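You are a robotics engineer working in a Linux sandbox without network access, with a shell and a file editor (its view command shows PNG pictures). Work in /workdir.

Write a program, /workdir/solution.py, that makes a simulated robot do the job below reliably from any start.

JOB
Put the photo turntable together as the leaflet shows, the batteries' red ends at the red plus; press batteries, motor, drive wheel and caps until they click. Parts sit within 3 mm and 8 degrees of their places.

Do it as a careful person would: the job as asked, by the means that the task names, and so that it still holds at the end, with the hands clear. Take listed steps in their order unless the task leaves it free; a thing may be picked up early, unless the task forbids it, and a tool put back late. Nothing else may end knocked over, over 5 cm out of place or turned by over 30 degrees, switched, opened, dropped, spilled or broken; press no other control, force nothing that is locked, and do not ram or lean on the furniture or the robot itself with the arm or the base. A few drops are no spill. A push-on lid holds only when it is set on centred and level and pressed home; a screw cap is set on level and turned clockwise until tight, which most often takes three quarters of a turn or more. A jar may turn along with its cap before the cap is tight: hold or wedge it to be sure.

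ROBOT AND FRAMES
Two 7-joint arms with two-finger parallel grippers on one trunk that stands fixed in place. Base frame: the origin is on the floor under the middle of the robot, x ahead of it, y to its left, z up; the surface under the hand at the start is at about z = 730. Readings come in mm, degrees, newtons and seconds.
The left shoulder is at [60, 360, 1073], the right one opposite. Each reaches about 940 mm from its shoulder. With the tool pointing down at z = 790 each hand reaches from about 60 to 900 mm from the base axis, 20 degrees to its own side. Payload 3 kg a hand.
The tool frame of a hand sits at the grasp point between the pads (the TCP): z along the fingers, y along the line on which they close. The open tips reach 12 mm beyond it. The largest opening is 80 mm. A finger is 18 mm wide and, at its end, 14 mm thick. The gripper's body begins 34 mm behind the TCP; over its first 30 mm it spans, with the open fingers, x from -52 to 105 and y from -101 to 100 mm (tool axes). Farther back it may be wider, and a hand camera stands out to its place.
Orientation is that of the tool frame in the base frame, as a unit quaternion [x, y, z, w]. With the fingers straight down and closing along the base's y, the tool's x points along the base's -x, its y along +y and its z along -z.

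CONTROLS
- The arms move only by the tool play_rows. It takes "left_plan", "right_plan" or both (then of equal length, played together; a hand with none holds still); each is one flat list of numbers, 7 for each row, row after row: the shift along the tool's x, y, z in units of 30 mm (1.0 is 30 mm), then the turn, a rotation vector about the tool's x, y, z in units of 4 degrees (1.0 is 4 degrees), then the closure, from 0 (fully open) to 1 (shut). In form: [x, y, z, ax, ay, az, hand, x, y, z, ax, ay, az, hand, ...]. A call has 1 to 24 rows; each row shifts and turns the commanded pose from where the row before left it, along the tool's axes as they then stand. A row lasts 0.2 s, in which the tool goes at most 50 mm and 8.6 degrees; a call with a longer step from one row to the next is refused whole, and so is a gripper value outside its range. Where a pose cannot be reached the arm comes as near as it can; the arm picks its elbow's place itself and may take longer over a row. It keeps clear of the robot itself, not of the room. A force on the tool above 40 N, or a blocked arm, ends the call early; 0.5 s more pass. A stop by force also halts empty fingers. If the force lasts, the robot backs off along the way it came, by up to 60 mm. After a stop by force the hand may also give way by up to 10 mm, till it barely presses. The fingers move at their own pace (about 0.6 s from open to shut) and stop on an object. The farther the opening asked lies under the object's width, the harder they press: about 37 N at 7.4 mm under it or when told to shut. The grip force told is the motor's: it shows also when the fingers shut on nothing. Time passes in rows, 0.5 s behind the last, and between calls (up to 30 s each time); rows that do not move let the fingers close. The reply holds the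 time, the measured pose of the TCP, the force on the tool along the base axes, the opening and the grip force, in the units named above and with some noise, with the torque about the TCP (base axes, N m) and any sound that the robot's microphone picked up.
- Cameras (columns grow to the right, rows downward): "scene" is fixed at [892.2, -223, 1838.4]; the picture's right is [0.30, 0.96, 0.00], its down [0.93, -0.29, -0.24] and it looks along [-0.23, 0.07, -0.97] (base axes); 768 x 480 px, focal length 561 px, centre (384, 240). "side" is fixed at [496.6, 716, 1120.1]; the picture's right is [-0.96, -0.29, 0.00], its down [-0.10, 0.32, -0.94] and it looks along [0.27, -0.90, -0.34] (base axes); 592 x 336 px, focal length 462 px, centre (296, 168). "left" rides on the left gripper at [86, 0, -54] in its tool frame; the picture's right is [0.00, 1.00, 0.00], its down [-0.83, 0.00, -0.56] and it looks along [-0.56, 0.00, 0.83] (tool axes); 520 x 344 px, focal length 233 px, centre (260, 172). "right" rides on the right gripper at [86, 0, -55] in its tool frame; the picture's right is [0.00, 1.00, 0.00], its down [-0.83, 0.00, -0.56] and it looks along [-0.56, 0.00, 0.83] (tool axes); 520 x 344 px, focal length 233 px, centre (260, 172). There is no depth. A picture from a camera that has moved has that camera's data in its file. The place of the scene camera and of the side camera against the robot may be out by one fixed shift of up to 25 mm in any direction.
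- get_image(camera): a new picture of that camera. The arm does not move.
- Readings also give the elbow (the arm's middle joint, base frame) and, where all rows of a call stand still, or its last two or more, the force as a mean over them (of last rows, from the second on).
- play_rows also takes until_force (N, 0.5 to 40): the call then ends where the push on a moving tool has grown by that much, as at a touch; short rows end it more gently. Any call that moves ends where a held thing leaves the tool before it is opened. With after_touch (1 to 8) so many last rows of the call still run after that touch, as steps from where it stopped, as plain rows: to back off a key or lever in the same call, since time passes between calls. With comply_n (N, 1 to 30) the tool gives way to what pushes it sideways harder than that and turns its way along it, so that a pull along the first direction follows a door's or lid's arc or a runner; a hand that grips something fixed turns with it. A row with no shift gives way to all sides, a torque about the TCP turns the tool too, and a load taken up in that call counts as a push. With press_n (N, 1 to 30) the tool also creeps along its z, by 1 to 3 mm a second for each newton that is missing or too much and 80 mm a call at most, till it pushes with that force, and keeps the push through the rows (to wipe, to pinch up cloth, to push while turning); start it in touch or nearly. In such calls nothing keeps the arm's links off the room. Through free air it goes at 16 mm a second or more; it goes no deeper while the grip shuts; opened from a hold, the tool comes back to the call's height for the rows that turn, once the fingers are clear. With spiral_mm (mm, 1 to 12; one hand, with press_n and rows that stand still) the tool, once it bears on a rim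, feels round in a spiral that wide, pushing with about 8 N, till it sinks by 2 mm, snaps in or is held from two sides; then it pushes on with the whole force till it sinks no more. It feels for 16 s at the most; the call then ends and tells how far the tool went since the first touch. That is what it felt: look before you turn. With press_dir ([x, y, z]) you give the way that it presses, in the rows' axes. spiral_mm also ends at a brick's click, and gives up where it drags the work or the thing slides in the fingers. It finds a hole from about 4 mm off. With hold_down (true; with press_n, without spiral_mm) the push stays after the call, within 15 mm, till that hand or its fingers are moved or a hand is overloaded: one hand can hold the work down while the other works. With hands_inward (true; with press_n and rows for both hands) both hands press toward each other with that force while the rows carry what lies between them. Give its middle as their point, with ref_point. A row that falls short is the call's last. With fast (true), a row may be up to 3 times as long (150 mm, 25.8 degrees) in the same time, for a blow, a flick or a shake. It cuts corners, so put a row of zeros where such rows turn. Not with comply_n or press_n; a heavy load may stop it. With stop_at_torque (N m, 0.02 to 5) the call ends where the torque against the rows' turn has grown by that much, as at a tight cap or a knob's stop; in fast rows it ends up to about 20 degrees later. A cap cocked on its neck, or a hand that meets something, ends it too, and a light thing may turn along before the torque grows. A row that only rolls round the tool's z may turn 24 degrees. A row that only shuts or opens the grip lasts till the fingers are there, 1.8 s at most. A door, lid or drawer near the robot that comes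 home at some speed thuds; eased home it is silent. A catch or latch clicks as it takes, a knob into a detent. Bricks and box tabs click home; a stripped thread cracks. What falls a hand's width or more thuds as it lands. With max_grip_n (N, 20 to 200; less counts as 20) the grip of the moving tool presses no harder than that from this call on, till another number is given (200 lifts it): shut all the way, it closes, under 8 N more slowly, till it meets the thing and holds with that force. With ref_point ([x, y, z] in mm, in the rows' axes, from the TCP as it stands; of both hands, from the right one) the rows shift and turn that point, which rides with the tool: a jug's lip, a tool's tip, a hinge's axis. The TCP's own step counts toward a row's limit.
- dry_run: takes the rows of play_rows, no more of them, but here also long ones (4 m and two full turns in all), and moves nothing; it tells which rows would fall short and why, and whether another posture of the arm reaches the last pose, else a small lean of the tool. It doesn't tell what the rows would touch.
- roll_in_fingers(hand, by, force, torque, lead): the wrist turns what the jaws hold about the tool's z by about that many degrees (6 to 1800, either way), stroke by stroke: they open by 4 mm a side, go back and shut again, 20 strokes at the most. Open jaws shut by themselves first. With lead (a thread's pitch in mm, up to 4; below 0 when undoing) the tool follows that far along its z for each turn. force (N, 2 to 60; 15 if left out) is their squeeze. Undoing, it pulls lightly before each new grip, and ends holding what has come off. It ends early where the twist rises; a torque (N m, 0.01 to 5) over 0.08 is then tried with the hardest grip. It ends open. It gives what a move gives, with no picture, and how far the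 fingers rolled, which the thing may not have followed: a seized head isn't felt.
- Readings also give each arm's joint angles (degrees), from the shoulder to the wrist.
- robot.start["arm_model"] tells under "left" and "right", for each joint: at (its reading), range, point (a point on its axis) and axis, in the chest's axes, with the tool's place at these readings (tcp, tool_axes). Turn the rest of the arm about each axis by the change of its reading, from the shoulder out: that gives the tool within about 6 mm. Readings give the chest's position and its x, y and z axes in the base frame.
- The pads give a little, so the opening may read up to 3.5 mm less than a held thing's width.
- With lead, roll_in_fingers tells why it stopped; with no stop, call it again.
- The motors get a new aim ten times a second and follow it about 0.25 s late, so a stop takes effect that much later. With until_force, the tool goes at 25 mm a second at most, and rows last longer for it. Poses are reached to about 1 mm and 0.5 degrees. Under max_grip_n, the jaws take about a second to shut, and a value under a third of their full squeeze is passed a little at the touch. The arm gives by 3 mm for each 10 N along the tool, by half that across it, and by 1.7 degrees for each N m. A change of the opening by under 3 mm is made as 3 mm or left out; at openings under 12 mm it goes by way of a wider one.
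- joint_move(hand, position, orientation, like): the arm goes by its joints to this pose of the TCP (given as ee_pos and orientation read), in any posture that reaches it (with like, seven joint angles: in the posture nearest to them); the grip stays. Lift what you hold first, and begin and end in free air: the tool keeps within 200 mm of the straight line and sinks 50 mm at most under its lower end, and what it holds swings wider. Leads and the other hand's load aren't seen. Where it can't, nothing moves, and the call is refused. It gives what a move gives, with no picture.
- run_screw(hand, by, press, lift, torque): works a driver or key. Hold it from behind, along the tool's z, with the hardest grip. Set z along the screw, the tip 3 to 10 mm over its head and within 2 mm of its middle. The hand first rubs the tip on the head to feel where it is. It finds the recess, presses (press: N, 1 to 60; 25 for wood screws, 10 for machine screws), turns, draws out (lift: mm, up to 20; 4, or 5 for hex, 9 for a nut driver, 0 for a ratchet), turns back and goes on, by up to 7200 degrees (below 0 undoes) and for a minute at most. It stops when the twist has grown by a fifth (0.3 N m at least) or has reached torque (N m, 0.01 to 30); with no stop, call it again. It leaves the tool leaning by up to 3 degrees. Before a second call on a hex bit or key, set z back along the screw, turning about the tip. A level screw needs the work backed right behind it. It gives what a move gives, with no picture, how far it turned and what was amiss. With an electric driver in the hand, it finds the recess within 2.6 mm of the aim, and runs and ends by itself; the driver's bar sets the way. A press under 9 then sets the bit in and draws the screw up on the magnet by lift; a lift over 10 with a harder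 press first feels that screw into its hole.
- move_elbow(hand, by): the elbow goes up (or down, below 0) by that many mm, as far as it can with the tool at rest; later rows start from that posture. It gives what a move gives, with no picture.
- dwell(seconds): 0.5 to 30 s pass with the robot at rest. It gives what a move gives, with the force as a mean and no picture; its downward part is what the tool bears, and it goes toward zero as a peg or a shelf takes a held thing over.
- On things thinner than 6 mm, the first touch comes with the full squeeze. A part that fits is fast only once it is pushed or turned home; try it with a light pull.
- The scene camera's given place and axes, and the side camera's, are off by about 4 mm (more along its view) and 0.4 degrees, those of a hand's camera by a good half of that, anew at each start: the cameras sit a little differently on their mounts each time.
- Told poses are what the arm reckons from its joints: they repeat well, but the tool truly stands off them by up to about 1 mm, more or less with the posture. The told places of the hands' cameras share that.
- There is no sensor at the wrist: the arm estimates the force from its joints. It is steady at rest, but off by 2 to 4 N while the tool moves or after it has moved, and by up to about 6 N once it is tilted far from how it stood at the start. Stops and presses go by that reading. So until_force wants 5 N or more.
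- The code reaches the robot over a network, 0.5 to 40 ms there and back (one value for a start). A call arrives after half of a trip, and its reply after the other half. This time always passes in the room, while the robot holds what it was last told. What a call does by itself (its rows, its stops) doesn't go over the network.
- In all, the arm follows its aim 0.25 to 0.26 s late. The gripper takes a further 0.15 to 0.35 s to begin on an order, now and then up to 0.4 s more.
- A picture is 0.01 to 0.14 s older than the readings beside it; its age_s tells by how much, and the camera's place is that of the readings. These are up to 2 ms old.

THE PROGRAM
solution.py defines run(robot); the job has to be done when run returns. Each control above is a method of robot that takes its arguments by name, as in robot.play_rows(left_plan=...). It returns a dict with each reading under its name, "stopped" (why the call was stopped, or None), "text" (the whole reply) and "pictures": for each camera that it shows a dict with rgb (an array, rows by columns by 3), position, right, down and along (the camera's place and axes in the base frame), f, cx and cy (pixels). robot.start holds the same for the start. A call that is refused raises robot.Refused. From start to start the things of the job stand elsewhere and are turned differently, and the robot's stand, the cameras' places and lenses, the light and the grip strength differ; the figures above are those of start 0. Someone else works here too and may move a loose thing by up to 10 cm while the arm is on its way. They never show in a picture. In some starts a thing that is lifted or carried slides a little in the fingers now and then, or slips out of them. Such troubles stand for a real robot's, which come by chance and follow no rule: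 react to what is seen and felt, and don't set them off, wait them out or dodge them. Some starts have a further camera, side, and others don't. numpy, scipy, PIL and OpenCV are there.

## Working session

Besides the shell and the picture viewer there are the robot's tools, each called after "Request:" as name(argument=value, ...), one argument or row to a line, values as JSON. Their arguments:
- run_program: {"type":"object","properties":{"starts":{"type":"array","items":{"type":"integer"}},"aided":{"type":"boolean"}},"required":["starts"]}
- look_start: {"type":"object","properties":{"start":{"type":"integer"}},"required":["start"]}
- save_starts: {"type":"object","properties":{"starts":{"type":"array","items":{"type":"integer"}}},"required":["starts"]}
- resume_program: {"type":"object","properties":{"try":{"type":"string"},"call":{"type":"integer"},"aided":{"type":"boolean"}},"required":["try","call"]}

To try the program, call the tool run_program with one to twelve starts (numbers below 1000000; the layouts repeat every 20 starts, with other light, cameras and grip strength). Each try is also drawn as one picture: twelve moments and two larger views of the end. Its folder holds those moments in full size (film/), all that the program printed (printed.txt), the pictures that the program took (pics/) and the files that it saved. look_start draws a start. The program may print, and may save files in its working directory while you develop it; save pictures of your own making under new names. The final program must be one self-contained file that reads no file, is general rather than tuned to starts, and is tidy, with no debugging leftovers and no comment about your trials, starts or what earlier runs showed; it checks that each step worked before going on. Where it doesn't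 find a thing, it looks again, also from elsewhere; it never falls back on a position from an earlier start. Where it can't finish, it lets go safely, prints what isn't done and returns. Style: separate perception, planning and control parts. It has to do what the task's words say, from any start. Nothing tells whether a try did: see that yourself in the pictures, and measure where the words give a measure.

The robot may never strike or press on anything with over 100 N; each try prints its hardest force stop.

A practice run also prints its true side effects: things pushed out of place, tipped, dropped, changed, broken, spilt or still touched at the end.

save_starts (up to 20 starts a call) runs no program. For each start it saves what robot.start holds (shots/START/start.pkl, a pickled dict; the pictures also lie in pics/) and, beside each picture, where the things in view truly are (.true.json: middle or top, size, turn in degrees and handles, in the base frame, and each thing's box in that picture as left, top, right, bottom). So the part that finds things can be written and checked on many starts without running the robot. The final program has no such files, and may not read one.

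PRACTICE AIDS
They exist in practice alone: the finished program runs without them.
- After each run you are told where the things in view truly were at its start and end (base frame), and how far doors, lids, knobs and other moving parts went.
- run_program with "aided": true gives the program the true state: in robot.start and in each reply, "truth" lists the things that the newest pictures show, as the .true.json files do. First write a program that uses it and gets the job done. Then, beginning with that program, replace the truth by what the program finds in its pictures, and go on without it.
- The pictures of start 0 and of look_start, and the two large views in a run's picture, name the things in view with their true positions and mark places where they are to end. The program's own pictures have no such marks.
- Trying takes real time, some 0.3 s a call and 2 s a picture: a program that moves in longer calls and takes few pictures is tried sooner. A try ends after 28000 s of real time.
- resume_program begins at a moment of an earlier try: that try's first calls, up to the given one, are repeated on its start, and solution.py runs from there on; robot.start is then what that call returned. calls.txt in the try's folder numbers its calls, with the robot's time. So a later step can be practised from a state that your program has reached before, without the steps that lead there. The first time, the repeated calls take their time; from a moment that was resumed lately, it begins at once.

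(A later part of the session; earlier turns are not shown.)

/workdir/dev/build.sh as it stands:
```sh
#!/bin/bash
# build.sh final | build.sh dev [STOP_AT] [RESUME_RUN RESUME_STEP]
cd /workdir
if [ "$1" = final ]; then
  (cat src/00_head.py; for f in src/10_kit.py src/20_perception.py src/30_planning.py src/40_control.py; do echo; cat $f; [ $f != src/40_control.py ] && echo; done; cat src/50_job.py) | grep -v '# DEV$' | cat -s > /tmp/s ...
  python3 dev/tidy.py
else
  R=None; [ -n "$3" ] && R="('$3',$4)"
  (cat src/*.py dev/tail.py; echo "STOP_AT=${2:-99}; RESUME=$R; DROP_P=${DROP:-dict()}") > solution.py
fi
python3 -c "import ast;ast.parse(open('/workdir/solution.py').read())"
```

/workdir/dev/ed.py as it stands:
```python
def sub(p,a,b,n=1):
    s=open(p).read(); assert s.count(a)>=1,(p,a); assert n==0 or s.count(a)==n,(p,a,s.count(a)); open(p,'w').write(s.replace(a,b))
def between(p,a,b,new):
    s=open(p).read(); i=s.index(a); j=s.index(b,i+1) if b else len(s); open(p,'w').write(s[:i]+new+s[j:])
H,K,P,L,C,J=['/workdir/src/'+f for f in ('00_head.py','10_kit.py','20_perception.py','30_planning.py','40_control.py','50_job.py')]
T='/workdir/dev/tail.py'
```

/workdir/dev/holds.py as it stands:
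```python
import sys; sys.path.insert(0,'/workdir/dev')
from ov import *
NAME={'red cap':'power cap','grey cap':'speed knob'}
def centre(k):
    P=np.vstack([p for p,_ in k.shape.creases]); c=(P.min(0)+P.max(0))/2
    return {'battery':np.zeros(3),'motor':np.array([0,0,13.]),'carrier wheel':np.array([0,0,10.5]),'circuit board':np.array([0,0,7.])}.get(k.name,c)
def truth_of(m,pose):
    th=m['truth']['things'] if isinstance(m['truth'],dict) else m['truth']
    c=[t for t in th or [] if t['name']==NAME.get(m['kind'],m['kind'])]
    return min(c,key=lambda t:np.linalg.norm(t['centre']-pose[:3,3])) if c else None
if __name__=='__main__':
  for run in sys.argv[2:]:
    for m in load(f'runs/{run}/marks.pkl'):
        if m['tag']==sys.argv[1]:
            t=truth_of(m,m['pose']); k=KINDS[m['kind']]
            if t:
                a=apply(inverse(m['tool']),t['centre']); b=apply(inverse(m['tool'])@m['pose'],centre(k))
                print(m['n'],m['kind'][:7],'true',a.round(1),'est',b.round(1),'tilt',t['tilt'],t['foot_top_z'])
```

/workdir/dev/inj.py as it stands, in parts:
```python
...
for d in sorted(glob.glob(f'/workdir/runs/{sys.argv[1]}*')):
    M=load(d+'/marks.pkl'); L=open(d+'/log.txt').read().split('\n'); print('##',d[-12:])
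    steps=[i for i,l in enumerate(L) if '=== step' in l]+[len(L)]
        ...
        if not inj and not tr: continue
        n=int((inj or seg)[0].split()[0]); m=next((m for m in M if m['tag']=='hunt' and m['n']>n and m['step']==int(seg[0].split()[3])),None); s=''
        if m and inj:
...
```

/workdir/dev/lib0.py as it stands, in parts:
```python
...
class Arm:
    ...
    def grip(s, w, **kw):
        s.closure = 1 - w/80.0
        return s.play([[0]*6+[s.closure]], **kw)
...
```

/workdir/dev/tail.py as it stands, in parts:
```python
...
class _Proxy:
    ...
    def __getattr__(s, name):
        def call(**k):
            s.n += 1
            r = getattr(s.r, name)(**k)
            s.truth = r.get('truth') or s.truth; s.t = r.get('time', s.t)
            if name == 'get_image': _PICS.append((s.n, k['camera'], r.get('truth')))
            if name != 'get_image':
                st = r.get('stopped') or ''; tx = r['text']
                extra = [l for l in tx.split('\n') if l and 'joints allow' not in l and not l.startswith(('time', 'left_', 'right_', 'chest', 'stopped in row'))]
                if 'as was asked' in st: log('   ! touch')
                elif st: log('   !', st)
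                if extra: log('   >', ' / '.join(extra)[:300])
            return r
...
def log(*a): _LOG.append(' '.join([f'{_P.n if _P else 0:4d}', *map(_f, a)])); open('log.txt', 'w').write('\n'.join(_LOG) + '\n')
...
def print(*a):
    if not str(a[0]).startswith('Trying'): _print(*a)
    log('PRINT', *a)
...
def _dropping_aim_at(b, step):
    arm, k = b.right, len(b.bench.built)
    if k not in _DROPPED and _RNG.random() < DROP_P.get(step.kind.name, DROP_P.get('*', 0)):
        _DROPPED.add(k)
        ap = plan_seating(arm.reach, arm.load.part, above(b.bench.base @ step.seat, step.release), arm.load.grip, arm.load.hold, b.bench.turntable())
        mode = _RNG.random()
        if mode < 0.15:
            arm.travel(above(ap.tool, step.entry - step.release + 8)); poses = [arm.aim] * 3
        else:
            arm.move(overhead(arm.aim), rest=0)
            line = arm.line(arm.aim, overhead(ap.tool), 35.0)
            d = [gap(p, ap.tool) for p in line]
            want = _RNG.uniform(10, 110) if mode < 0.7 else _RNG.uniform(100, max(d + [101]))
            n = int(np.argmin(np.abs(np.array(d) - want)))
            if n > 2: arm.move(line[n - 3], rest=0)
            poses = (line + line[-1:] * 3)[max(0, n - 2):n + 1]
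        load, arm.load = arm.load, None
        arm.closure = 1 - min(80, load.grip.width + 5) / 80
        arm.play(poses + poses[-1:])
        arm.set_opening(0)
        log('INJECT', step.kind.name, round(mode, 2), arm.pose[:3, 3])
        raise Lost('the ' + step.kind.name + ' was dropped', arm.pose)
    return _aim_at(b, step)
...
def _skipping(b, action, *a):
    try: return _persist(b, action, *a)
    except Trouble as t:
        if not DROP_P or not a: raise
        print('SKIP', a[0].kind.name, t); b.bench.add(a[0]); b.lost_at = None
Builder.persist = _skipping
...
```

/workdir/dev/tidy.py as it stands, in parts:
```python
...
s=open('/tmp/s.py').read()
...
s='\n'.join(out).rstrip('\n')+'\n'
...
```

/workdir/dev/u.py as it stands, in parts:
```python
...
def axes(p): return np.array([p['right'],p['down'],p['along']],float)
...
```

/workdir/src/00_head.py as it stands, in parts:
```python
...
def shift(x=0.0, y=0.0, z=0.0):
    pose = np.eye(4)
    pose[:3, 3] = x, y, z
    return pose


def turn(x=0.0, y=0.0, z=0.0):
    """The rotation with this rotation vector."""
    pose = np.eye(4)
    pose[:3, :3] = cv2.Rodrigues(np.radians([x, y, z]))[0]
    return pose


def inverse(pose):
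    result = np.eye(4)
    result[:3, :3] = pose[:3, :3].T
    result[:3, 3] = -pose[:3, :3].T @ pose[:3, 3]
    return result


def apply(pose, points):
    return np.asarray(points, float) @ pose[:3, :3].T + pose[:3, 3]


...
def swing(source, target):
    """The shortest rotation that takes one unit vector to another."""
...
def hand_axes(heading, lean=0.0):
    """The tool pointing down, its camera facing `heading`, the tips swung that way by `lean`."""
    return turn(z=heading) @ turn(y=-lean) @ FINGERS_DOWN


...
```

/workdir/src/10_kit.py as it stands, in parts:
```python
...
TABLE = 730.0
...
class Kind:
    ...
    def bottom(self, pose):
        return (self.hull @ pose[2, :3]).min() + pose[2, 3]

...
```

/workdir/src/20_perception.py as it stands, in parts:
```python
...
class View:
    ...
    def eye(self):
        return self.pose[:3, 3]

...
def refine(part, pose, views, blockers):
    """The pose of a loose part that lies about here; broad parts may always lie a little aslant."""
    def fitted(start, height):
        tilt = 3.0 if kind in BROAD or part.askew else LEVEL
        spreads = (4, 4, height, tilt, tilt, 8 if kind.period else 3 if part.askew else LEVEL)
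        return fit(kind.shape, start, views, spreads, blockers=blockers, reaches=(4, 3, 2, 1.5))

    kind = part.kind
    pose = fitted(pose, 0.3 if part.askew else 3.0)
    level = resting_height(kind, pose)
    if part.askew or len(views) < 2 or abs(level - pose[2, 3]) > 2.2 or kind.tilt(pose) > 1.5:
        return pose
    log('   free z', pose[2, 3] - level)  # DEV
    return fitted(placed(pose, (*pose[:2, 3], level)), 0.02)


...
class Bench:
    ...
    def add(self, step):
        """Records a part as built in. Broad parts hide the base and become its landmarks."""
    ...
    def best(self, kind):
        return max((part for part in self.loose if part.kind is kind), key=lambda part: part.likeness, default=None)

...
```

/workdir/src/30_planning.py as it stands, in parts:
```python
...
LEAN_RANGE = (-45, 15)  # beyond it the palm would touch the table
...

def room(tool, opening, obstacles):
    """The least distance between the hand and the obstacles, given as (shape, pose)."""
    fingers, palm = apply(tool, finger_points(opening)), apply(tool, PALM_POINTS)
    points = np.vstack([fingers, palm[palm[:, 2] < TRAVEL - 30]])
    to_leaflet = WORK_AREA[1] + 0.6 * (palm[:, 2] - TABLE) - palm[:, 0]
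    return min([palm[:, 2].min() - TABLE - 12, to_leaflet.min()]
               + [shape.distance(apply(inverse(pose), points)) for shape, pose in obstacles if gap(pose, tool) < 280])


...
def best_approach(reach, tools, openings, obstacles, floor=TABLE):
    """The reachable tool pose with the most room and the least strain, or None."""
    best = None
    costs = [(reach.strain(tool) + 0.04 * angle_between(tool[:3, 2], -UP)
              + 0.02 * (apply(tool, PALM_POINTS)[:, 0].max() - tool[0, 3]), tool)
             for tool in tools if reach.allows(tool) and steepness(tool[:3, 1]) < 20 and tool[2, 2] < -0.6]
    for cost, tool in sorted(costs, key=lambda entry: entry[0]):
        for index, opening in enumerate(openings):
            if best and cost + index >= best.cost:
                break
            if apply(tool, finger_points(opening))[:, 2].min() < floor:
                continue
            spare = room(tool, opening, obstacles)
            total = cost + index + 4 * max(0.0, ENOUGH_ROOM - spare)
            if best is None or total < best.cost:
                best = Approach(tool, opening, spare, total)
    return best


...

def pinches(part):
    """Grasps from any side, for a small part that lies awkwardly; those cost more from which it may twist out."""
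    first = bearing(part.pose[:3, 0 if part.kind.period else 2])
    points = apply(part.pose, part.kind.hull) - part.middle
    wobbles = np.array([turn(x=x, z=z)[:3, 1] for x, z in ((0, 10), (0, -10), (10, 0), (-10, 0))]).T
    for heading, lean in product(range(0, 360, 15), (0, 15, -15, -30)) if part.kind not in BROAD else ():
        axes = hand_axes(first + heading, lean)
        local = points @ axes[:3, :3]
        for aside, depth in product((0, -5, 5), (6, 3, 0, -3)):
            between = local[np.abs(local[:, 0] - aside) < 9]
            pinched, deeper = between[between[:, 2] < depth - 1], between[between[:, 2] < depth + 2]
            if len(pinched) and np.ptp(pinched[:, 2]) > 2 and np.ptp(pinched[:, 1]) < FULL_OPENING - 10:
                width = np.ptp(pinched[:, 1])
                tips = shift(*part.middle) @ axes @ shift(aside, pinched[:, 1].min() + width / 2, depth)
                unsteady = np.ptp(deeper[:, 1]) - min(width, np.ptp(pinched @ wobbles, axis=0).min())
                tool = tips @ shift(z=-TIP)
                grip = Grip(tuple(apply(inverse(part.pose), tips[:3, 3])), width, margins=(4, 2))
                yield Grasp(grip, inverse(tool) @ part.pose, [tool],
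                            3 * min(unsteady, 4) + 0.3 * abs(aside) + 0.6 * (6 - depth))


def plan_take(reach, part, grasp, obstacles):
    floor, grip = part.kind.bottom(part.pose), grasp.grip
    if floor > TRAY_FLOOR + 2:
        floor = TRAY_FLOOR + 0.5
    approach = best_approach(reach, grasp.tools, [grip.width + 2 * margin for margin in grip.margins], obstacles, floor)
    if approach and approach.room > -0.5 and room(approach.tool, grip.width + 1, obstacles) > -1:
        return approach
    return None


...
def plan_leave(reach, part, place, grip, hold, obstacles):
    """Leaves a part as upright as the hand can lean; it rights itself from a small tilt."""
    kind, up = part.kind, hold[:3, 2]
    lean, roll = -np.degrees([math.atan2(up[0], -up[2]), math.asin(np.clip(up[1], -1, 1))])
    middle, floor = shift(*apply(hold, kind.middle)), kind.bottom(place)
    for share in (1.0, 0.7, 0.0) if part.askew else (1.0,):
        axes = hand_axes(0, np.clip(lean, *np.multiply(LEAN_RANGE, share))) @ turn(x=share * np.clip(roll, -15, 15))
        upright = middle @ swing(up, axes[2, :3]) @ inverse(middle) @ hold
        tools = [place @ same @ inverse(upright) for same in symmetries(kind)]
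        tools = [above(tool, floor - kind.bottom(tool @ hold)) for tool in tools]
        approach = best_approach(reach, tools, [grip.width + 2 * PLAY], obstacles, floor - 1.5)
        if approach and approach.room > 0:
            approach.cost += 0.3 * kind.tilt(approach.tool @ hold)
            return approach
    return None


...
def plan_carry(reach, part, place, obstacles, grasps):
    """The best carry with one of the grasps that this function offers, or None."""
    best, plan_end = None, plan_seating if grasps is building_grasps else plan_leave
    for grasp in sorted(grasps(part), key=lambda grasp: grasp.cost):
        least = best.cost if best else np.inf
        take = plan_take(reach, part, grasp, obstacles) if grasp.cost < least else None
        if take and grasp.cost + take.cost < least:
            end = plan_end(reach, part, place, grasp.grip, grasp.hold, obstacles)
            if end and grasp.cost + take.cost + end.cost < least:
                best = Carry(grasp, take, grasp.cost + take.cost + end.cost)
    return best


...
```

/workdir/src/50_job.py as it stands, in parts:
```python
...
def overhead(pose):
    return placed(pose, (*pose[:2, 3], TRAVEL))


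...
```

```bash
cd /workdir && cat > /tmp/e.py <<'E'
exec(open('/workdir/dev/ed.py').read())
sub(L,'''    wobbles = np.array([turn(x=x, z=z)[:3, 1] for x, z in ((0, 10), (0, -10), (10, 0), (-10, 0))]).T
    for heading, lean in product(range(0, 360, 15), (0, 15, -15, -30)) if''','''    wobbles = np.array([turn(*angle * axis)[:3, 1] for axis in np.eye(3)[::2] for angle in (-25, -10, 10, 25)]).T
    for heading, lean in product(range(0, 360, 15), (0, 15, 24, -15, -30)) if''')
sub(L,'''        local = points @ axes[:3, :3]
''','''        local, attitude = points @ axes[:3, :3], inverse(axes) @ part.pose
        tilt = part.kind.tilt(righting_axes(attitude) @ attitude)
''')
sub(L,"3 * min(unsteady, 4) + 0.3 * abs(aside) + 0.6 * (6 - depth))","3 * min(unsteady, 4) + 0.3 * abs(aside) + 0.6 * (6 - depth) + 0.3 * tilt)")
sub(L,'''def pinches(part):''','''def righting_axes(hold, share=1.0):
    """The hand's orientation that brings a held part nearest to upright, using a share of how far it can lean."""
    up = hold[:3, 2]
    lean, roll = -np.degrees([math.atan2(up[0], -up[2]), math.asin(np.clip(up[1], -1, 1))])
    return hand_axes(0, np.clip(lean, *np.multiply(LEAN_RANGE, share))) @ turn(x=share * np.clip(roll, -15, 15))


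def pinches(part):''')
between(L,'''    kind, up = part.kind, hold[:3, 2]''','''        tools = [place @ same @ inverse(upright)''','''    kind = part.kind
    middle, floor = shift(*apply(hold, kind.middle)), kind.bottom(place)
    for share in (1.0, 0.85, 0.5) if part.askew else (1.0,):
        upright = middle @ swing(hold[:3, 2], righting_axes(hold, share)[2, :3]) @ inverse(middle) @ hold
''')
sub(L,'''        if approach and approach.room > 0:
            approach.cost += 0.3 * kind.tilt(approach.tool @ hold)''','''        if approach and approach.room > (1.5 if part.askew else 0):
            approach.cost += 30 * (1 - share)''')
sub(L,"def room(tool, opening, obstacles):","def room(tool, opening, obstacles, floor):")
sub(L,"palm[:, 2].min() - TABLE - 12","palm[:, 2].min() - floor - 5")
sub(L,"spare = room(tool, opening, obstacles)","spare = room(tool, opening, obstacles, floor)")
sub(L,"room(approach.tool, grip.width + 1, obstacles) > -1","room(approach.tool, grip.width + 1, obstacles, floor) > -1")
sub(L,'''        least = best.cost if best else np.inf
        take = plan_take(reach, part, grasp, obstacles) if grasp.cost < least else None
''','''        least = best.cost if best else np.inf
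        if grasp.cost >= least or (best and grasps is pinches and grasp.cost > best.grasp.cost + 5):
            break
        take = plan_take(reach, part, grasp, obstacles)
''')
E
python3 /tmp/e.py && dev/build.sh dev && python3 dev/hg.py
```

```text
4 roller [ 20. -52.  24.] tilt 2 True NONE 7.7s
13 roller [ 22. -53.  25.] tilt 4 True NONE 6.7s
17 battery [-79.  87.   7.] tilt 0 False R moving_grasps w49.5 cost 3.8 9.4 room 2.4 res 0 0.2s
22 roller [-13. -11.  30.] tilt 53 True R pinches w21.2 cost 26.8 43.3 room -0.2 res 32 4.9s
28 battery [-34. 234.  12.] tilt 0 False R moving_grasps w49.5 cost 1.4 4.8 room 6.6 res 0 0.1s
30 motor [  33. -102.   10.] tilt 77 True R pinches w23.8 cost 11.0 23.0 room 0.9 res 32 0.8s
34 roller [ -54. -158.   16.] tilt 42 True R pinches w22.0 cost 7.3 13.2 room 2.7 res 24 3.0s
36 brass bush [  26. -229.   14.] tilt 88 True R pinches w21.9 cost 14.8 28.9 room 0.7 res 19 0.5s
40 platter ring [ 37. 379.  11.] tilt 4 False R moving_grasps w59.0 cost 12.6 21.0 room 3.6 res 0 0.0s
42 battery [-63.  93.   7.] tilt 0 False R moving_grasps w49.5 cost 1.4 9.3 room 2.0 res 0 0.2s
46 brass bush [  46. -156.   15.] tilt 89 True R pinches w21.9 cost 13.2 19.5 room 2.6 res 44 0.2s
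58 roller [ -96. -417.   15.] tilt 0 False R pinches w26.0 cost 3.5 10.9 room 1.5 res 0 1.8s
60 roller [-39. -69.  23.] tilt 2 True R pinches w22.0 cost 3.6 19.5 room -0.3 res 0 2.9s
67 drive wheel [  20. -112.    7.] tilt 29 True R moving_grasps w26.4 cost 10.7 17.2 room 2.7 res 0 0.5s
68 drive wheel [ 11. -49.  18.] tilt 11 True R moving_grasps w26.4 cost 9.2 27.1 room 0.2 res 0 1.5s
70 roller [  -9. -168.   16.] tilt 43 True R pinches w21.6 cost 5.3 10.5 room 2.4 res 13 2.2s
73 roller [-30. -61.  22.] tilt 0 True R pinches w26.4 cost 9.8 26.2 room -0.1 res 0 4.9s
75 roller [  -5. -167.   15.] tilt 0 False R pinches w22.1 cost 0.0 4.7 room 8.1 res 0 1.0s
```

```bash
cd /workdir && cat > /tmp/e.py <<'E'
exec(open('/workdir/dev/ed.py').read())
sub(L,"approach.room > (1.5 if part.askew else 0)","approach.room > 0.5")
sub(T,"overhead(ap.tool), 35.0)","overhead(ap.tool), 20.0)")
sub(T,"print('SKIP', a[0].kind.name, t); b.bench.add(a[0]); b.lost_at = None","print('SKIP', a[0].kind.name, t); raise SystemExit")
sub(T,"            s.n += 1\n","            s.n += 1\n            if _time.time() - _T0 > 2400: log('TIMEOUT'); raise SystemExit\n")
sub('/workdir/dev/inj.py',"m['tag']=='hunt' and m['n']>n","m['tag']=='close' and m['n']>n")
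sub('/workdir/dev/inj.py',"print('##',d[-12:])","print('##',d[-12:],[l for l in L if '=== step' in l][-1][5:60],[l[11:70] for l in L if 'PRINT' in l and 'Trying' not in l or 'TIMEOUT' in l])")
E
python3 /tmp/e.py && python3 dev/hg.py 4 13; DROP="{'*':0.2}" dev/build.sh dev
```

```text
4 roller [ 20. -52.  24.] tilt 2 True NONE 7.2s
13 roller [ 22. -53.  25.] tilt 4 True R pinches w20.6 cost 18.9 57.5 room -0.4 res 1 6.1s
```

Request:
run_program(
  starts=[300,301,302,303,304,305,306,307,308,309,310,311],
  aided=true,
)

```text
start 300: the program ran to its end; ended at 1071 s after 699 calls; force stops 0; side effects: none; picture: runs/024_start300/film.png
truly, at the start (base frame, mm): turntable base middle [791.0, -207.0, 759.0], turned -91.0 degrees; roller middle [669.0, -355.0, 747.0], turned -90.0 degrees; roller middle [669.0, -407.0, 747.0], turned -90.0 degrees; roller middle [669.0, -459.0, 747.0], turned -90.0 degrees; roller middle [669.0, -511.0, 747.0], turned -90.0 degrees; roller middle [669.0, -563.0, 747.0], turned -90.0 degrees; roller middle [669.0, -615.0, 747.0], turned -90.0 degrees; circuit board middle [691.0, 55.0, 742.0], turned -91.0 degrees; brass bush middle [740.0, -360.0, 746.0], turned -90.0 degrees; thrust bearing middle [740.0, -425.0, 744.0], turned -90.0 degrees; carrier wheel middle [805.0, -553.0, 745.0], turned -90.0 degrees; platter ring middle [826.0, 163.0, 749.0], turned -91.0 degrees; battery middle [692.0, 210.0, 742.0], turned -91.0 degrees; battery middle [691.0, 130.0, 742.0], turned -91.0 degrees; motor middle [805.0, -360.0, 748.0], turned -90.0 degrees; drive wheel middle [817.0, -431.0, 739.0], turned 5.0 degrees
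truly, at the end (base frame, mm): turntable base middle [734.0, -206.0, 759.0], turned -91.0 degrees; roller middle [753.0, -278.0, 759.0], turned -91.0 degrees; roller middle [818.0, -173.0, 759.0], turned -152.0 degrees; roller middle [692.0, -241.0, 759.0], turned -151.0 degrees; roller middle [694.0, -169.0, 759.0], turned 149.0 degrees; circuit board middle [755.0, -169.0, 752.0], turned -91.0 degrees; thrust bearing middle [755.0, -206.0, 767.0], turned -1.0 degrees; carrier wheel middle [755.0, -207.0, 772.0], turned -91.0 degrees; platter ring middle [755.0, -207.0, 785.0], turned -100.0 degrees; battery middle [723.0, -206.0, 753.0], turned -91.0 degrees; battery middle [787.0, -207.0, 753.0], turned -91.0 degrees; motor middle [754.0, -243.0, 755.0], turned -101.0 degrees; drive wheel middle [754.0, -243.0, 765.0], turned 94.0 degrees; centre cap middle [755.0, -207.0, 789.0], turned -115.0 degrees; speed knob middle [644.0, -184.0, 749.0], turned -93.0 degrees; power cap middle [643.0, -226.0, 749.0], turned -92.0 degrees
The turntable is put together.

start 301: the program ran to its end; ended at 753 s after 562 calls; force stops 0; side effects: none; picture: runs/024_start301/film.png
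truly, at the start (base frame, mm): turntable base middle [795.0, -205.0, 759.0], turned -90.0 degrees; roller middle [667.0, -357.0, 747.0], turned -93.0 degrees; roller middle [665.0, -409.0, 747.0], turned -93.0 degrees; roller middle [662.0, -461.0, 747.0], turned -93.0 degrees; roller middle [659.0, -512.0, 747.0], turned -93.0 degrees; roller middle [656.0, -564.0, 747.0], turned -93.0 degrees; roller middle [653.0, -616.0, 747.0], turned -93.0 degrees; circuit board middle [686.0, 44.0, 742.0], turned -92.0 degrees; brass bush middle [739.0, -366.0, 746.0], turned -93.0 degrees; thrust bearing middle [735.0, -431.0, 744.0], turned -93.0 degrees; carrier wheel middle [811.0, -581.0, 745.0], turned 22.0 degrees; platter ring middle [824.0, 149.0, 749.0], turned -92.0 degrees; battery middle [691.0, 199.0, 742.0], turned -92.0 degrees; battery middle [688.0, 119.0, 742.0], turned -92.0 degrees; motor middle [803.0, -369.0, 748.0], turned -93.0 degrees; drive wheel middle [835.0, -428.0, 739.0], turned -57.0 degrees
truly, at the end (base frame, mm): turntable base middle [732.0, -204.0, 759.0], turned -90.0 degrees; roller middle [753.0, -133.0, 759.0], turned -90.0 degrees; roller middle [753.0, -275.0, 759.0], turned -90.0 degrees; roller middle [814.0, -169.0, 759.0], turned -151.0 degrees; roller middle [815.0, -239.0, 759.0], turned 150.0 degrees; roller middle [693.0, -239.0, 759.0], turned -150.0 degrees; roller middle [691.0, -168.0, 759.0], turned 150.0 degrees; circuit board middle [753.0, -166.0, 752.0], turned -90.0 degrees; brass bush middle [753.0, -204.0, 753.0], turned -48.0 degrees; thrust bearing middle [753.0, -204.0, 767.0], turned -3.0 degrees; carrier wheel middle [753.0, -204.0, 772.0], turned 30.0 degrees; platter ring middle [753.0, -203.0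, 785.0], turned -105.0 degrees; battery middle [721.0, -204.0, 753.0], turned -90.0 degrees; battery middle [785.0, -204.0, 753.0], turned -90.0 degrees; motor middle [753.0, -240.0, 755.0], turned -33.0 degrees; drive wheel middle [753.0, -240.0, 765.0], turned 32.0 degrees
The turntable is put together.

start 302: the program ran to its end; ended at 737 s after 516 calls; force stops 0; side effects: none; picture: runs/024_start302/film.png
truly, at the start (base frame, mm): turntable base middle [785.0, -200.0, 759.0], turned -90.0 degrees; roller middle [669.0, -355.0, 747.0], turned -90.0 degrees; roller middle [669.0, -407.0, 747.0], turned -90.0 degrees; roller middle [669.0, -459.0, 747.0], turned -90.0 degrees; roller middle [669.0, -511.0, 747.0], turned -90.0 degrees; roller middle [669.0, -563.0, 747.0], turned -90.0 degrees; roller middle [669.0, -615.0, 747.0], turned -90.0 degrees; circuit board middle [675.0, 44.0, 742.0], turned -92.0 degrees; brass bush middle [740.0, -360.0, 746.0], turned -90.0 degrees; thrust bearing middle [740.0, -425.0, 744.0], turned -90.0 degrees; carrier wheel middle [828.0, -557.0, 745.0], turned -74.0 degrees; platter ring middle [833.0, 157.0, 749.0], turned 81.0 degrees; battery middle [679.0, 199.0, 742.0], turned -92.0 degrees; battery middle [677.0, 119.0, 742.0], turned -92.0 degrees; motor middle [805.0, -360.0, 748.0], turned -90.0 degrees; drive wheel middle [843.0, -420.0, 739.0], turned 119.0 degrees
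truly, at the end (base frame, mm): turntable base middle [727.0, -201.0, 759.0], turned -91.0 degrees; roller middle [810.0, -168.0, 759.0], turned -152.0 degrees; roller middle [747.0, -272.0, 759.0], turned -92.0 degrees; roller middle [808.0, -238.0, 759.0], turned 148.0 degrees; roller middle [750.0, -131.0, 759.0], turned -92.0 degrees; roller middle [685.0, -236.0, 759.0], turned -151.0 degrees; circuit board middle [749.0, -163.0, 752.0], turned -91.0 degrees; brass bush middle [748.0, -201.0, 753.0], turned -46.0 degrees; thrust bearing middle [748.0, -201.0, 767.0], turned -1.0 degrees; carrier wheel middle [748.0, -201.0, 772.0], turned -94.0 degrees; platter ring middle [749.0, -202.0, 785.0], turned 42.0 degrees; battery middle [716.0, -201.0, 753.0], turned -92.0 degrees; battery middle [780.0, -202.0, 753.0], turned -92.0 degrees; motor middle [747.0, -238.0, 755.0], turned 32.0 degrees; drive wheel middle [747.0, -238.0, 765.0], turned -156.0 degrees; centre cap middle [748.0, -202.0, 789.0], turned -110.0 degrees
The turntable is put together.

start 303: the program ran to its end; ended at 390 s after 217 calls; force stops 0; side effects: turn cell on the floor; picture: runs/024_start303/film.png
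truly, at the start (base frame, mm): turntable base middle [785.0, -200.0, 759.0], turned -90.0 degrees; roller middle [672.0, -351.0, 747.0], turned -91.0 degrees; roller middle [672.0, -403.0, 747.0], turned -91.0 degrees; roller middle [671.0, -455.0, 747.0], turned -91.0 degrees; roller middle [670.0, -507.0, 747.0], turned -91.0 degrees; roller middle [669.0, -559.0, 747.0], turned -91.0 degrees; roller middle [668.0, -611.0, 747.0], turned -91.0 degrees; circuit board middle [675.0, 57.0, 742.0], turned -92.0 degrees; brass bush middle [744.0, -357.0, 746.0], turned -91.0 degrees; thrust bearing middle [743.0, -422.0, 744.0], turned -91.0 degrees; carrier wheel middle [838.0, -588.0, 745.0], turned -133.0 degrees; platter ring middle [811.0, 162.0, 749.0], turned -92.0 degrees; battery middle [679.0, 212.0, 742.0], turned -92.0 degrees; battery middle [676.0, 132.0, 742.0], turned -92.0 degrees; motor middle [809.0, -358.0, 748.0], turned -91.0 degrees; drive wheel middle [808.0, -423.0, 739.0], turned -91.0 degrees
truly, at the end (base frame, mm): turntable base middle [730.0, -198.0, 759.0], turned -89.0 degrees; roller middle [672.0, -351.0, 747.0], turned -91.0 degrees; roller middle [672.0, -403.0, 747.0], turned -91.0 degrees; roller middle [671.0, -455.0, 747.0], turned -91.0 degrees; roller middle [670.0, -507.0, 747.0], turned -91.0 degrees; roller middle [669.0, -559.0, 747.0], turned -91.0 degrees; roller middle [668.0, -611.0, 747.0], turned -91.0 degrees; circuit board middle [675.0, 57.0, 742.0], turned -92.0 degrees; brass bush middle [744.0, -357.0, 746.0], turned -91.0 degrees; thrust bearing middle [743.0, -422.0, 744.0], turned -91.0 degrees; carrier wheel middle [838.0, -588.0, 745.0], turned -133.0 degrees; platter ring middle [812.0, 162.0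, 749.0], turned -92.0 degrees; battery middle [290.0, -104.0, 7.0], turned 45.0 degrees; battery middle [783.0, -197.0, 753.0], turned -89.0 degrees; motor middle [809.0, -358.0, 748.0], turned -91.0 degrees; drive wheel middle [808.0, -423.0, 739.0], turned -91.0 degrees
SKIP battery the battery was not found

start 304: the program ran to its end; ended at 1157 s after 717 calls; force stops 0; side effects: none; picture: runs/024_start304/film.png
truly, at the start (base frame, mm): turntable base middle [785.0, -200.0, 759.0], turned -90.0 degrees; roller middle [663.0, -351.0, 747.0], turned -95.0 degrees; roller middle [658.0, -403.0, 747.0], turned -95.0 degrees; roller middle [654.0, -454.0, 747.0], turned -95.0 degrees; roller middle [650.0, -506.0, 747.0], turned -95.0 degrees; roller middle [646.0, -558.0, 747.0], turned -95.0 degrees; roller middle [642.0, -610.0, 747.0], turned -95.0 degrees; circuit board middle [671.0, 50.0, 742.0], turned -94.0 degrees; brass bush middle [734.0, -362.0, 746.0], turned -95.0 degrees; thrust bearing middle [728.0, -426.0, 744.0], turned -95.0 degrees; carrier wheel middle [802.0, -579.0, 745.0], turned 118.0 degrees; platter ring middle [849.0, 159.0, 749.0], turned 34.0 degrees; battery middle [680.0, 205.0, 742.0], turned -94.0 degrees; battery middle [675.0, 125.0, 742.0], turned -94.0 degrees; motor middle [798.0, -367.0, 748.0], turned -95.0 degrees; drive wheel middle [793.0, -432.0, 739.0], turned -95.0 degrees
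truly, at the end (base frame, mm): turntable base middle [734.0, -199.0, 759.0], turned -91.0 degrees; roller middle [755.0, -128.0, 759.0], turned -90.0 degrees; roller middle [754.0, -269.0, 759.0], turned -91.0 degrees; roller middle [816.0, -236.0, 759.0], turned 150.0 degrees; roller middle [816.0, -164.0, 759.0], turned -150.0 degrees; roller middle [692.0, -234.0, 759.0], turned -151.0 degrees; roller middle [693.0, -163.0, 759.0], turned 150.0 degrees; circuit board middle [755.0, -161.0, 752.0], turned -90.0 degrees; brass bush middle [754.0, -199.0, 753.0], turned -50.0 degrees; thrust bearing middle [754.0, -199.0, 767.0], turned -2.0 degrees; carrier wheel middle [754.0, -199.0, 772.0], turned 150.0 degrees; platter ring middle [755.0, -200.0, 785.0], turned 141.0 degrees; battery middle [723.0, -199.0, 753.0], turned -91.0 degrees; battery middle [787.0, -199.0, 753.0], turned -91.0 degrees; motor middle [754.0, -235.0, 755.0], turned -36.0 degrees; drive wheel middle [754.0, -235.0, 765.0], turned -6.0 degrees
The turntable is put together.

start 305: the program ran to its end; ended at 864 s after 599 calls; force stops 0; side effects: none; picture: runs/024_start305/film.png
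truly, at the start (base frame, mm): turntable base middle [785.0, -200.0, 759.0], turned -90.0 degrees; roller middle [669.0, -355.0, 747.0], turned -90.0 degrees; roller middle [669.0, -407.0, 747.0], turned -90.0 degrees; roller middle [669.0, -459.0, 747.0], turned -90.0 degrees; roller middle [669.0, -511.0, 747.0], turned -90.0 degrees; roller middle [669.0, -563.0, 747.0], turned -90.0 degrees; roller middle [669.0, -615.0, 747.0], turned -90.0 degrees; circuit board middle [670.0, 40.0, 742.0], turned -90.0 degrees; brass bush middle [740.0, -360.0, 746.0], turned -90.0 degrees; thrust bearing middle [740.0, -425.0, 744.0], turned -90.0 degrees; carrier wheel middle [805.0, -553.0, 745.0], turned -90.0 degrees; platter ring middle [847.0, 126.0, 749.0], turned 172.0 degrees; battery middle [668.0, 195.0, 742.0], turned -90.0 degrees; battery middle [668.0, 115.0, 742.0], turned -90.0 degrees; motor middle [805.0, -360.0, 748.0], turned -90.0 degrees; drive wheel middle [840.0, -419.0, 739.0], turned 83.0 degrees
truly, at the end (base frame, mm): turntable base middle [732.0, -200.0, 759.0], turned -91.0 degrees; roller middle [755.0, -130.0, 759.0], turned -92.0 degrees; roller middle [691.0, -164.0, 759.0], turned 149.0 degrees; roller middle [813.0, -238.0, 759.0], turned 148.0 degrees; roller middle [816.0, -167.0, 759.0], turned -152.0 degrees; roller middle [690.0, -235.0, 759.0], turned -152.0 degrees; roller middle [751.0, -271.0, 759.0], turned -92.0 degrees; circuit board middle [754.0, -163.0, 752.0], turned -91.0 degrees; brass bush middle [753.0, -201.0, 753.0], turned -47.0 degrees; thrust bearing middle [753.0, -201.0, 767.0], turned -2.0 degrees; carrier wheel middle [753.0, -201.0, 772.0], turned -91.0 degrees; platter ring middle [753.0, -201.0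, 785.0], turned 124.0 degrees; battery middle [721.0, -200.0, 753.0], turned -91.0 degrees; battery middle [785.0, -202.0, 753.0], turned -92.0 degrees; motor middle [752.0, -237.0, 755.0], turned -92.0 degrees; drive wheel middle [752.0, -237.0, 765.0], turned 171.0 degrees
The turntable is put together.

start 306: the program ran to its end; ended at 2098 s after 1157 calls; force stops 0; side effects: none; picture: runs/024_start306/film.png
truly, at the start (base frame, mm): turntable base middle [785.0, -200.0, 759.0], turned -90.0 degrees; roller middle [669.0, -355.0, 747.0], turned -90.0 degrees; roller middle [669.0, -407.0, 747.0], turned -90.0 degrees; roller middle [669.0, -459.0, 747.0], turned -90.0 degrees; roller middle [669.0, -511.0, 747.0], turned -90.0 degrees; roller middle [669.0, -563.0, 747.0], turned -90.0 degrees; roller middle [669.0, -615.0, 747.0], turned -90.0 degrees; circuit board middle [688.0, 48.0, 742.0], turned -93.0 degrees; brass bush middle [740.0, -360.0, 746.0], turned -90.0 degrees; thrust bearing middle [740.0, -425.0, 744.0], turned -90.0 degrees; carrier wheel middle [805.0, -553.0, 745.0], turned -90.0 degrees; platter ring middle [826.0, 152.0, 749.0], turned -93.0 degrees; battery middle [694.0, 203.0, 742.0], turned -93.0 degrees; battery middle [690.0, 123.0, 742.0], turned -93.0 degrees; motor middle [805.0, -360.0, 748.0], turned -90.0 degrees; drive wheel middle [805.0, -425.0, 739.0], turned -90.0 degrees
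truly, at the end (base frame, mm): turntable base middle [727.0, -202.0, 759.0], turned -90.0 degrees; roller middle [809.0, -166.0, 759.0], turned -150.0 degrees; roller middle [809.0, -237.0, 759.0], turned 150.0 degrees; roller middle [747.0, -131.0, 759.0], turned -90.0 degrees; roller middle [748.0, -272.0, 759.0], turned 91.0 degrees; roller middle [687.0, -237.0, 759.0], turned -150.0 degrees; roller middle [685.0, -167.0, 759.0], turned 151.0 degrees; circuit board middle [747.0, -163.0, 752.0], turned -89.0 degrees; brass bush middle [747.0, -201.0, 753.0], turned -135.0 degrees; thrust bearing middle [748.0, -201.0, 767.0], turned -45.0 degrees; carrier wheel middle [803.0, -555.0, 745.0], turned -90.0 degrees; platter ring middle [826.0, 152.0, 749.0], turned -93.0 degrees; battery middle [715.0, -202.0, 753.0], turned -91.0 degrees; battery middle [779.0, -201.0, 753.0], turned -90.0 degrees; motor middle [748.0, -237.0, 755.0], turned -91.0 degrees; drive wheel middle [748.0, -237.0, 765.0], turned -66.0 degrees

start 307: the program ran to its end; ended at 1892 s after 627 calls; force stops 0; side effects: none; picture: runs/024_start307/film.png
truly, at the start (base frame, mm): turntable base middle [785.0, -200.0, 759.0], turned -90.0 degrees; roller middle [669.0, -355.0, 747.0], turned -90.0 degrees; roller middle [669.0, -407.0, 747.0], turned -90.0 degrees; roller middle [669.0, -459.0, 747.0], turned -90.0 degrees; roller middle [669.0, -511.0, 747.0], turned -90.0 degrees; roller middle [669.0, -563.0, 747.0], turned -90.0 degrees; roller middle [669.0, -615.0, 747.0], turned -90.0 degrees; circuit board middle [695.0, 35.0, 742.0], turned -87.0 degrees; brass bush middle [740.0, -360.0, 746.0], turned -90.0 degrees; thrust bearing middle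 [740.0, -425.0, 744.0], turned -90.0 degrees; carrier wheel middle [829.0, -577.0, 745.0], turned -179.0 degrees; platter ring middle [822.0, 152.0, 749.0], turned -87.0 degrees; battery middle [685.0, 190.0, 742.0], turned -87.0 degrees; battery middle [689.0, 110.0, 742.0], turned -87.0 degrees; motor middle [805.0, -360.0, 748.0], turned -90.0 degrees; drive wheel middle [839.0, -423.0, 739.0], turned -166.0 degrees
truly, at the end (base frame, mm): turntable base middle [728.0, -200.0, 759.0], turned -91.0 degrees; roller middle [669.0, -355.0, 747.0], turned -90.0 degrees; roller middle [669.0, -407.0, 747.0], turned -90.0 degrees; roller middle [669.0, -459.0, 747.0], turned -90.0 degrees; roller middle [669.0, -511.0, 747.0], turned -90.0 degrees; roller middle [669.0, -563.0, 747.0], turned -90.0 degrees; roller middle [669.0, -615.0, 747.0], turned -90.0 degrees; circuit board middle [695.0, 35.0, 742.0], turned -87.0 degrees; brass bush middle [740.0, -360.0, 746.0], turned -90.0 degrees; thrust bearing middle [740.0, -425.0, 744.0], turned -90.0 degrees; carrier wheel middle [829.0, -577.0, 745.0], turned -179.0 degrees; platter ring middle [822.0, 152.0, 749.0], turned -87.0 degrees; battery middle [717.0, -200.0, 753.0], turned -91.0 degrees; battery middle [780.0, -201.0, 753.0], turned -91.0 degrees; motor middle [711.0, -415.0, 747.0], turned -49.0 degrees; drive wheel middle [839.0, -423.0, 739.0], turned -166.0 degrees

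start 308: the program ran to its end; ended at 1157 s after 767 calls; force stops 0; side effects: none; picture: runs/024_start308/film.png
truly, at the start (base frame, mm): turntable base middle [778.0, -256.0, 759.0], turned -92.0 degrees; roller middle [630.0, -419.0, 747.0], turned -86.0 degrees; roller middle [634.0, -471.0, 747.0], turned -86.0 degrees; roller middle [637.0, -523.0, 747.0], turned -86.0 degrees; roller middle [640.0, -575.0, 747.0], turned -86.0 degrees; roller middle [644.0, -627.0, 747.0], turned -86.0 degrees; roller middle [647.0, -679.0, 747.0], turned -86.0 degrees; circuit board middle [686.0, -12.0, 742.0], turned -87.0 degrees; brass bush middle [702.0, -420.0, 746.0], turned -86.0 degrees; thrust bearing middle [706.0, -485.0, 744.0], turned -86.0 degrees; carrier wheel middle [757.0, -618.0, 745.0], turned -177.0 degrees; platter ring middle [813.0, 105.0, 749.0], turned -87.0 degrees; battery middle [676.0, 143.0, 742.0], turned -87.0 degrees; battery middle [681.0, 63.0, 742.0], turned -87.0 degrees; motor middle [767.0, -416.0, 748.0], turned -86.0 degrees; drive wheel middle [810.0, -483.0, 739.0], turned 134.0 degrees
truly, at the end (base frame, mm): turntable base middle [739.0, -251.0, 759.0], turned -90.0 degrees; roller middle [760.0, -180.0, 759.0], turned -90.0 degrees; roller middle [821.0, -216.0, 759.0], turned 29.0 degrees; roller middle [698.0, -216.0, 759.0], turned 150.0 degrees; roller middle [698.0, -287.0, 759.0], turned -150.0 degrees; roller middle [760.0, -322.0, 759.0], turned 90.0 degrees; roller middle [821.0, -287.0, 759.0], turned 150.0 degrees; circuit board middle [760.0, -214.0, 752.0], turned -90.0 degrees; brass bush middle [760.0, -252.0, 753.0], turned -88.0 degrees; thrust bearing middle [761.0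, -251.0, 767.0], turned 84.0 degrees; carrier wheel middle [760.0, -252.0, 772.0], turned 150.0 degrees; platter ring middle [760.0, -252.0, 785.0], turned -88.0 degrees; battery middle [728.0, -251.0, 753.0], turned -90.0 degrees; battery middle [792.0, -251.0, 753.0], turned -90.0 degrees; motor middle [760.0, -287.0, 755.0], turned -86.0 degrees; drive wheel middle [760.0, -287.0, 765.0], turned -136.0 degrees
The turntable is put together.

start 309: the program ran to its end; ended at 906 s after 638 calls; force stops 0; side effects: none; picture: runs/024_start309/film.png
truly, at the start (base frame, mm): turntable base middle [785.0, -200.0, 759.0], turned -90.0 degrees; roller middle [669.0, -355.0, 747.0], turned -90.0 degrees; roller middle [669.0, -407.0, 747.0], turned -90.0 degrees; roller middle [669.0, -459.0, 747.0], turned -90.0 degrees; roller middle [669.0, -511.0, 747.0], turned -90.0 degrees; roller middle [669.0, -563.0, 747.0], turned -90.0 degrees; roller middle [669.0, -615.0, 747.0], turned -90.0 degrees; circuit board middle [684.0, 36.0, 742.0], turned -86.0 degrees; brass bush middle [740.0, -360.0, 746.0], turned -90.0 degrees; thrust bearing middle [740.0, -425.0, 744.0], turned -90.0 degrees; carrier wheel middle [805.0, -553.0, 745.0], turned -90.0 degrees; platter ring middle [833.0, 159.0, 749.0], turned 110.0 degrees; battery middle [670.0, 191.0, 742.0], turned -86.0 degrees; battery middle [676.0, 111.0, 742.0], turned -86.0 degrees; motor middle [805.0, -360.0, 748.0], turned -90.0 degrees; drive wheel middle [848.0, -426.0, 739.0], turned 127.0 degrees
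truly, at the end (base frame, mm): turntable base middle [730.0, -197.0, 759.0], turned -90.0 degrees; roller middle [751.0, -268.0, 759.0], turned -88.0 degrees; roller middle [812.0, -231.0, 759.0], turned 151.0 degrees; roller middle [749.0, -125.0, 759.0], turned -90.0 degrees; roller middle [812.0, -161.0, 759.0], turned -150.0 degrees; roller middle [689.0, -233.0, 759.0], turned -149.0 degrees; roller middle [688.0, -161.0, 759.0], turned 150.0 degrees; circuit board middle [750.0, -159.0, 752.0], turned -90.0 degrees; brass bush middle [750.0, -196.0, 753.0], turned -134.0 degrees; thrust bearing middle [751.0, -196.0, 767.0], turned 23.0 degrees; carrier wheel middle [750.0, -196.0, 772.0], turned -90.0 degrees; platter ring middle [750.0, -196.0, 785.0], turned 65.0 degrees; battery middle [782.0, -196.0, 753.0], turned -90.0 degrees; battery middle [718.0, -197.0, 753.0], turned -89.0 degrees; motor middle [750.0, -232.0, 755.0], turned -90.0 degrees; drive wheel middle [750.0, -232.0, 765.0], turned -143.0 degrees
The turntable is put together.

start 310: the program ran to its end; ended at 861 s after 604 calls; force stops 0; side effects: none; picture: runs/024_start310/film.png
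truly, at the start (base frame, mm): turntable base middle [789.0, -195.0, 759.0], turned -92.0 degrees; roller middle [646.0, -363.0, 747.0], turned -88.0 degrees; roller middle [647.0, -415.0, 747.0], turned -88.0 degrees; roller middle [649.0, -467.0, 747.0], turned -88.0 degrees; roller middle [651.0, -519.0, 747.0], turned -88.0 degrees; roller middle [653.0, -571.0, 747.0], turned -88.0 degrees; roller middle [655.0, -623.0, 747.0], turned -88.0 degrees; circuit board middle [681.0, 54.0, 742.0], turned -91.0 degrees; brass bush middle [717.0, -366.0, 746.0], turned -88.0 degrees; thrust bearing middle [720.0, -431.0, 744.0], turned -88.0 degrees; carrier wheel middle [799.0, -550.0, 745.0], turned 5.0 degrees; platter ring middle [815.0, 162.0, 749.0], turned -91.0 degrees; battery middle [681.0, 209.0, 742.0], turned -91.0 degrees; battery middle [680.0, 129.0, 742.0], turned -91.0 degrees; motor middle [782.0, -363.0, 748.0], turned -88.0 degrees; drive wheel middle [822.0, -427.0, 739.0], turned 178.0 degrees
truly, at the end (base frame, mm): turntable base middle [730.0, -194.0, 759.0], turned -93.0 degrees; roller middle [687.0, -227.0, 759.0], turned -153.0 degrees; roller middle [747.0, -266.0, 759.0], turned -93.0 degrees; circuit board middle [752.0, -156.0, 752.0], turned -93.0 degrees; brass bush middle [751.0, -195.0, 753.0], turned 137.0 degrees; thrust bearing middle [750.0, -195.0, 767.0], turned -1.0 degrees; carrier wheel middle [750.0, -195.0, 772.0], turned 28.0 degrees; platter ring middle [750.0, -195.0, 785.0], turned -109.0 degrees; battery middle [783.0, -196.0, 753.0], turned -93.0 degrees; battery middle [719.0, -193.0, 753.0], turned -93.0 degrees; motor middle [749.0, -230.0, 755.0], turned -31.0 degrees; drive wheel middle [749.0, -230.0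, 765.0], turned -130.0 degrees; centre cap middle [751.0, -195.0, 788.0], turned -100.0 degrees; speed knob middle [640.0, -170.0, 749.0], turned -93.0 degrees; power cap middle [638.0, -212.0, 749.0], turned -93.0 degrees; roller tray middle [746.0, -490.0, 741.0], turned -88.0 degrees
The turntable is put together.

start 311: the program ran to its end; ended at 1202 s after 800 calls; force stops 0; side effects: none; picture: runs/024_start311/film.png
truly, at the start (base frame, mm): turntable base middle [781.0, -201.0, 759.0], turned -92.0 degrees; roller middle [667.0, -349.0, 747.0], turned -90.0 degrees; roller middle [667.0, -401.0, 747.0], turned -90.0 degrees; roller middle [666.0, -453.0, 747.0], turned -90.0 degrees; roller middle [666.0, -505.0, 747.0], turned -90.0 degrees; roller middle [666.0, -557.0, 747.0], turned -90.0 degrees; roller middle [665.0, -609.0, 747.0], turned -90.0 degrees; circuit board middle [696.0, 36.0, 742.0], turned -89.0 degrees; brass bush middle [738.0, -354.0, 746.0], turned -90.0 degrees; thrust bearing middle [738.0, -419.0, 744.0], turned -90.0 degrees; carrier wheel middle [810.0, -587.0, 745.0], turned 44.0 degrees; platter ring middle [849.0, 155.0, 749.0], turned 13.0 degrees; battery middle [692.0, 191.0, 742.0], turned -89.0 degrees; battery middle [693.0, 111.0, 742.0], turned -89.0 degrees; motor middle [803.0, -355.0, 748.0], turned -90.0 degrees; drive wheel middle [835.0, -441.0, 739.0], turned 91.0 degrees
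truly, at the end (base frame, mm): turntable base middle [729.0, -198.0, 759.0], turned -92.0 degrees; roller middle [811.0, -237.0, 759.0], turned 148.0 degrees; roller middle [748.0, -270.0, 759.0], turned -92.0 degrees; roller middle [752.0, -128.0, 759.0], turned -92.0 degrees; roller middle [813.0, -165.0, 759.0], turned 28.0 degrees; roller middle [690.0, -162.0, 759.0], turned 148.0 degrees; roller middle [688.0, -232.0, 759.0], turned 28.0 degrees; circuit board middle [751.0, -161.0, 752.0], turned -92.0 degrees; brass bush middle [750.0, -199.0, 753.0], turned 155.0 degrees; thrust bearing middle [750.0, -198.0, 767.0], turned 64.0 degrees; carrier wheel middle [750.0, -198.0, 772.0], turned 28.0 degrees; platter ring middle [750.0, -198.0, 785.0], turned -2.0 degrees; battery middle [718.0, -197.0, 753.0], turned -92.0 degrees; battery middle [782.0, -200.0, 753.0], turned -92.0 degrees; motor middle [749.0, -234.0, 755.0], turned -83.0 degrees; drive wheel middle [749.0, -234.0, 765.0], turned -146.0 degrees
The turntable is put together.
```

```bash
cd /workdir; python3 dev/inj.py 024; grep -h "unwind\|joint" runs/024*/log.txt | cut -c1-170 | head -20
```

```text
## 024_start300 === step 17 centre cap t 962.50 real 1189 (-3 46 12 90  ['The turntable is put together.']
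1 battery 100 off [-15  15] z737 tilt0 err 0.8 t0  
3 circuit 167 off [-12  40] z742 tilt0 err 1.3 t0  
7 roller 277 off [-11 -40] z753 tilt15 err 0.9 t2 Ms 
15 carrier 538 off [  0 -28] z764 tilt19 err 1.0 t19 L 
16 platter 567  L 
17 centre 662   
## 024_start301 === step 17 centre cap t 639.60 real 711 (9 49 10 82 -1 ['The turntable is put together.']
15 carrier 378  I 
17 centre 525   
## 024_start302 === step 17 centre cap t 666.70 real 773 (12 50 7 81 -7 ['The turntable is put together.']
2 motor 108  W 
## 024_start303 === step 1 battery t 102.60 real 116 (-3 76 34 44 -27 8 ['SKIP battery the battery was not found']
1 battery 101 off [103 -36] z753 tilt3 err 12.3 t0 NN SKIP
## 024_start304 === step 17 centre cap t 1088.20 real 1371 (-8 47 20 89 ['The turntable is put together.']
2 motor 108  SL 
3 circuit 166 off [-11  29] z742 tilt0 err 0.4 t0  
5 roller 234 off [0 0] z759 tilt15 err 0.6 t2  
6 roller 260 off [ 30 116] z759 tilt15 err 17.9 t0 s 
9 roller 393 off [  1 -14] z753 tilt69 err 0.6 t0 GMCGs 
## 024_start305 === step 17 centre cap t 710.90 real 805 (9 50 11 81 -1 ['The turntable is put together.']
0 battery 44  L 
8 roller 268 off [-21 -20] z746 tilt78 err 0.4 t0 s 
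17 centre 510  LL 
## 024_start306 === step 14 grey cap t 1849.30 real 2025 (-28 46 41 114 ['T']
4 drive 163 off [-17   4] z754 tilt90 err 4.4 t74 Wss 
8 roller 515 off [ 96 -26] z746 tilt69 err 0.9 t45 ss 
10 roller 708 off [68 23] z759 tilt75 err 70.0 t47 ss 
12 thrust 829 off [ -2 -36] z739 tilt25 err 1.3 t23 Gs 
14 grey 1067   
## 024_start307 === step 2 motor t 172.10 real 176 (25 43 -10 108 9 15  ['T']
2 motor 122 off [ -36 -176] z747 tilt90 err 182.3 t145 GGW 
## 024_start308 === step 17 centre cap t 1087.20 real 1238 (-24 52 34 8 ['The turntable is put together.']
3 circuit 124 off [-11  29] z742 tilt0 err 0.4 t0  
5 roller 189 off [-64 218] z746 tilt55 err 1.0 t0  
8 roller 292 off [ 16 -17] z741 tilt50 err 0.6 t44 ss 
11 brass 435 off [-77 -99] z745 tilt90 err 0.4 t88 Msss 
12 thrust 585 off [-15 -20] z740 tilt152 err 0.6 t28  
## 024_start309 === step 17 centre cap t 834.70 real 1004 (9 49 11 83 - ['The turntable is put together.']
0 battery 79 off [-68  42] z737 tilt150 err 0.7 t0  
1 battery 124 off [ 8 59] z746 tilt78 err 0.4 t8  
6 roller 258 off [-18  22] z747 tilt15 err 98.2 t0 S 
12 thrust 423 off [ -2 -46] z738 tilt0 err 0.6 t0  
14 grey 473  W 
15 carrier 519 off [  8 -53] z761 tilt17 err 0.7 t17  
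## 024_start310 === step 17 centre cap t 786.90 real 930 (3 44 7 92 -7  ['The turntable is put together.']
4 drive 165 off [  9 -22] z734 tilt0 err 1.2 t0  
11 brass 335 off [ -43 -116] z746 tilt180 err 1.4 t0  
15 carrier 429  S 
16 platter 525 off [-12 135] z768 tilt18 err 1.1 t18 L 
## 024_start311 === step 17 centre cap t 1086.80 real 1228 (13 44 -5 91 ['The turntable is put together.']
2 motor 122 off [ 2 -4] z748 tilt0 err 0.7 t0  
5 roller 209 off [-105  -94] z747 tilt15 err 187.8 t0  
8 roller 307 off [-18 -34] z746 tilt25 err 0.9 t0 s 
10 roller 410 off [34 30] z746 tilt119 err 0.5 t47 Ws 
11 brass 468  Lss 
12 thrust 565  W 
15 carrier 658 off [  4 -93] z761 tilt17 err 0.7 t17  
17 centre 762   
 365 unwind right (-41.60 54.80 72.50 109.90 -59.50 64.70 -34.30)
 943 unwind left (-116.60 21.30 108.40 140.20 -26.90 49.90 11.40)
1098 unwind right (-119.50 19.30 105.80 138.40 -25.10 49.60 4.10)
 331 unwind right (-117.00 20.70 103.30 137.80 -26.30 50.60 4.60)
 461 unwind left (-116.20 21.10 108.10 140.20 -26.70 49.50 11.00)
```

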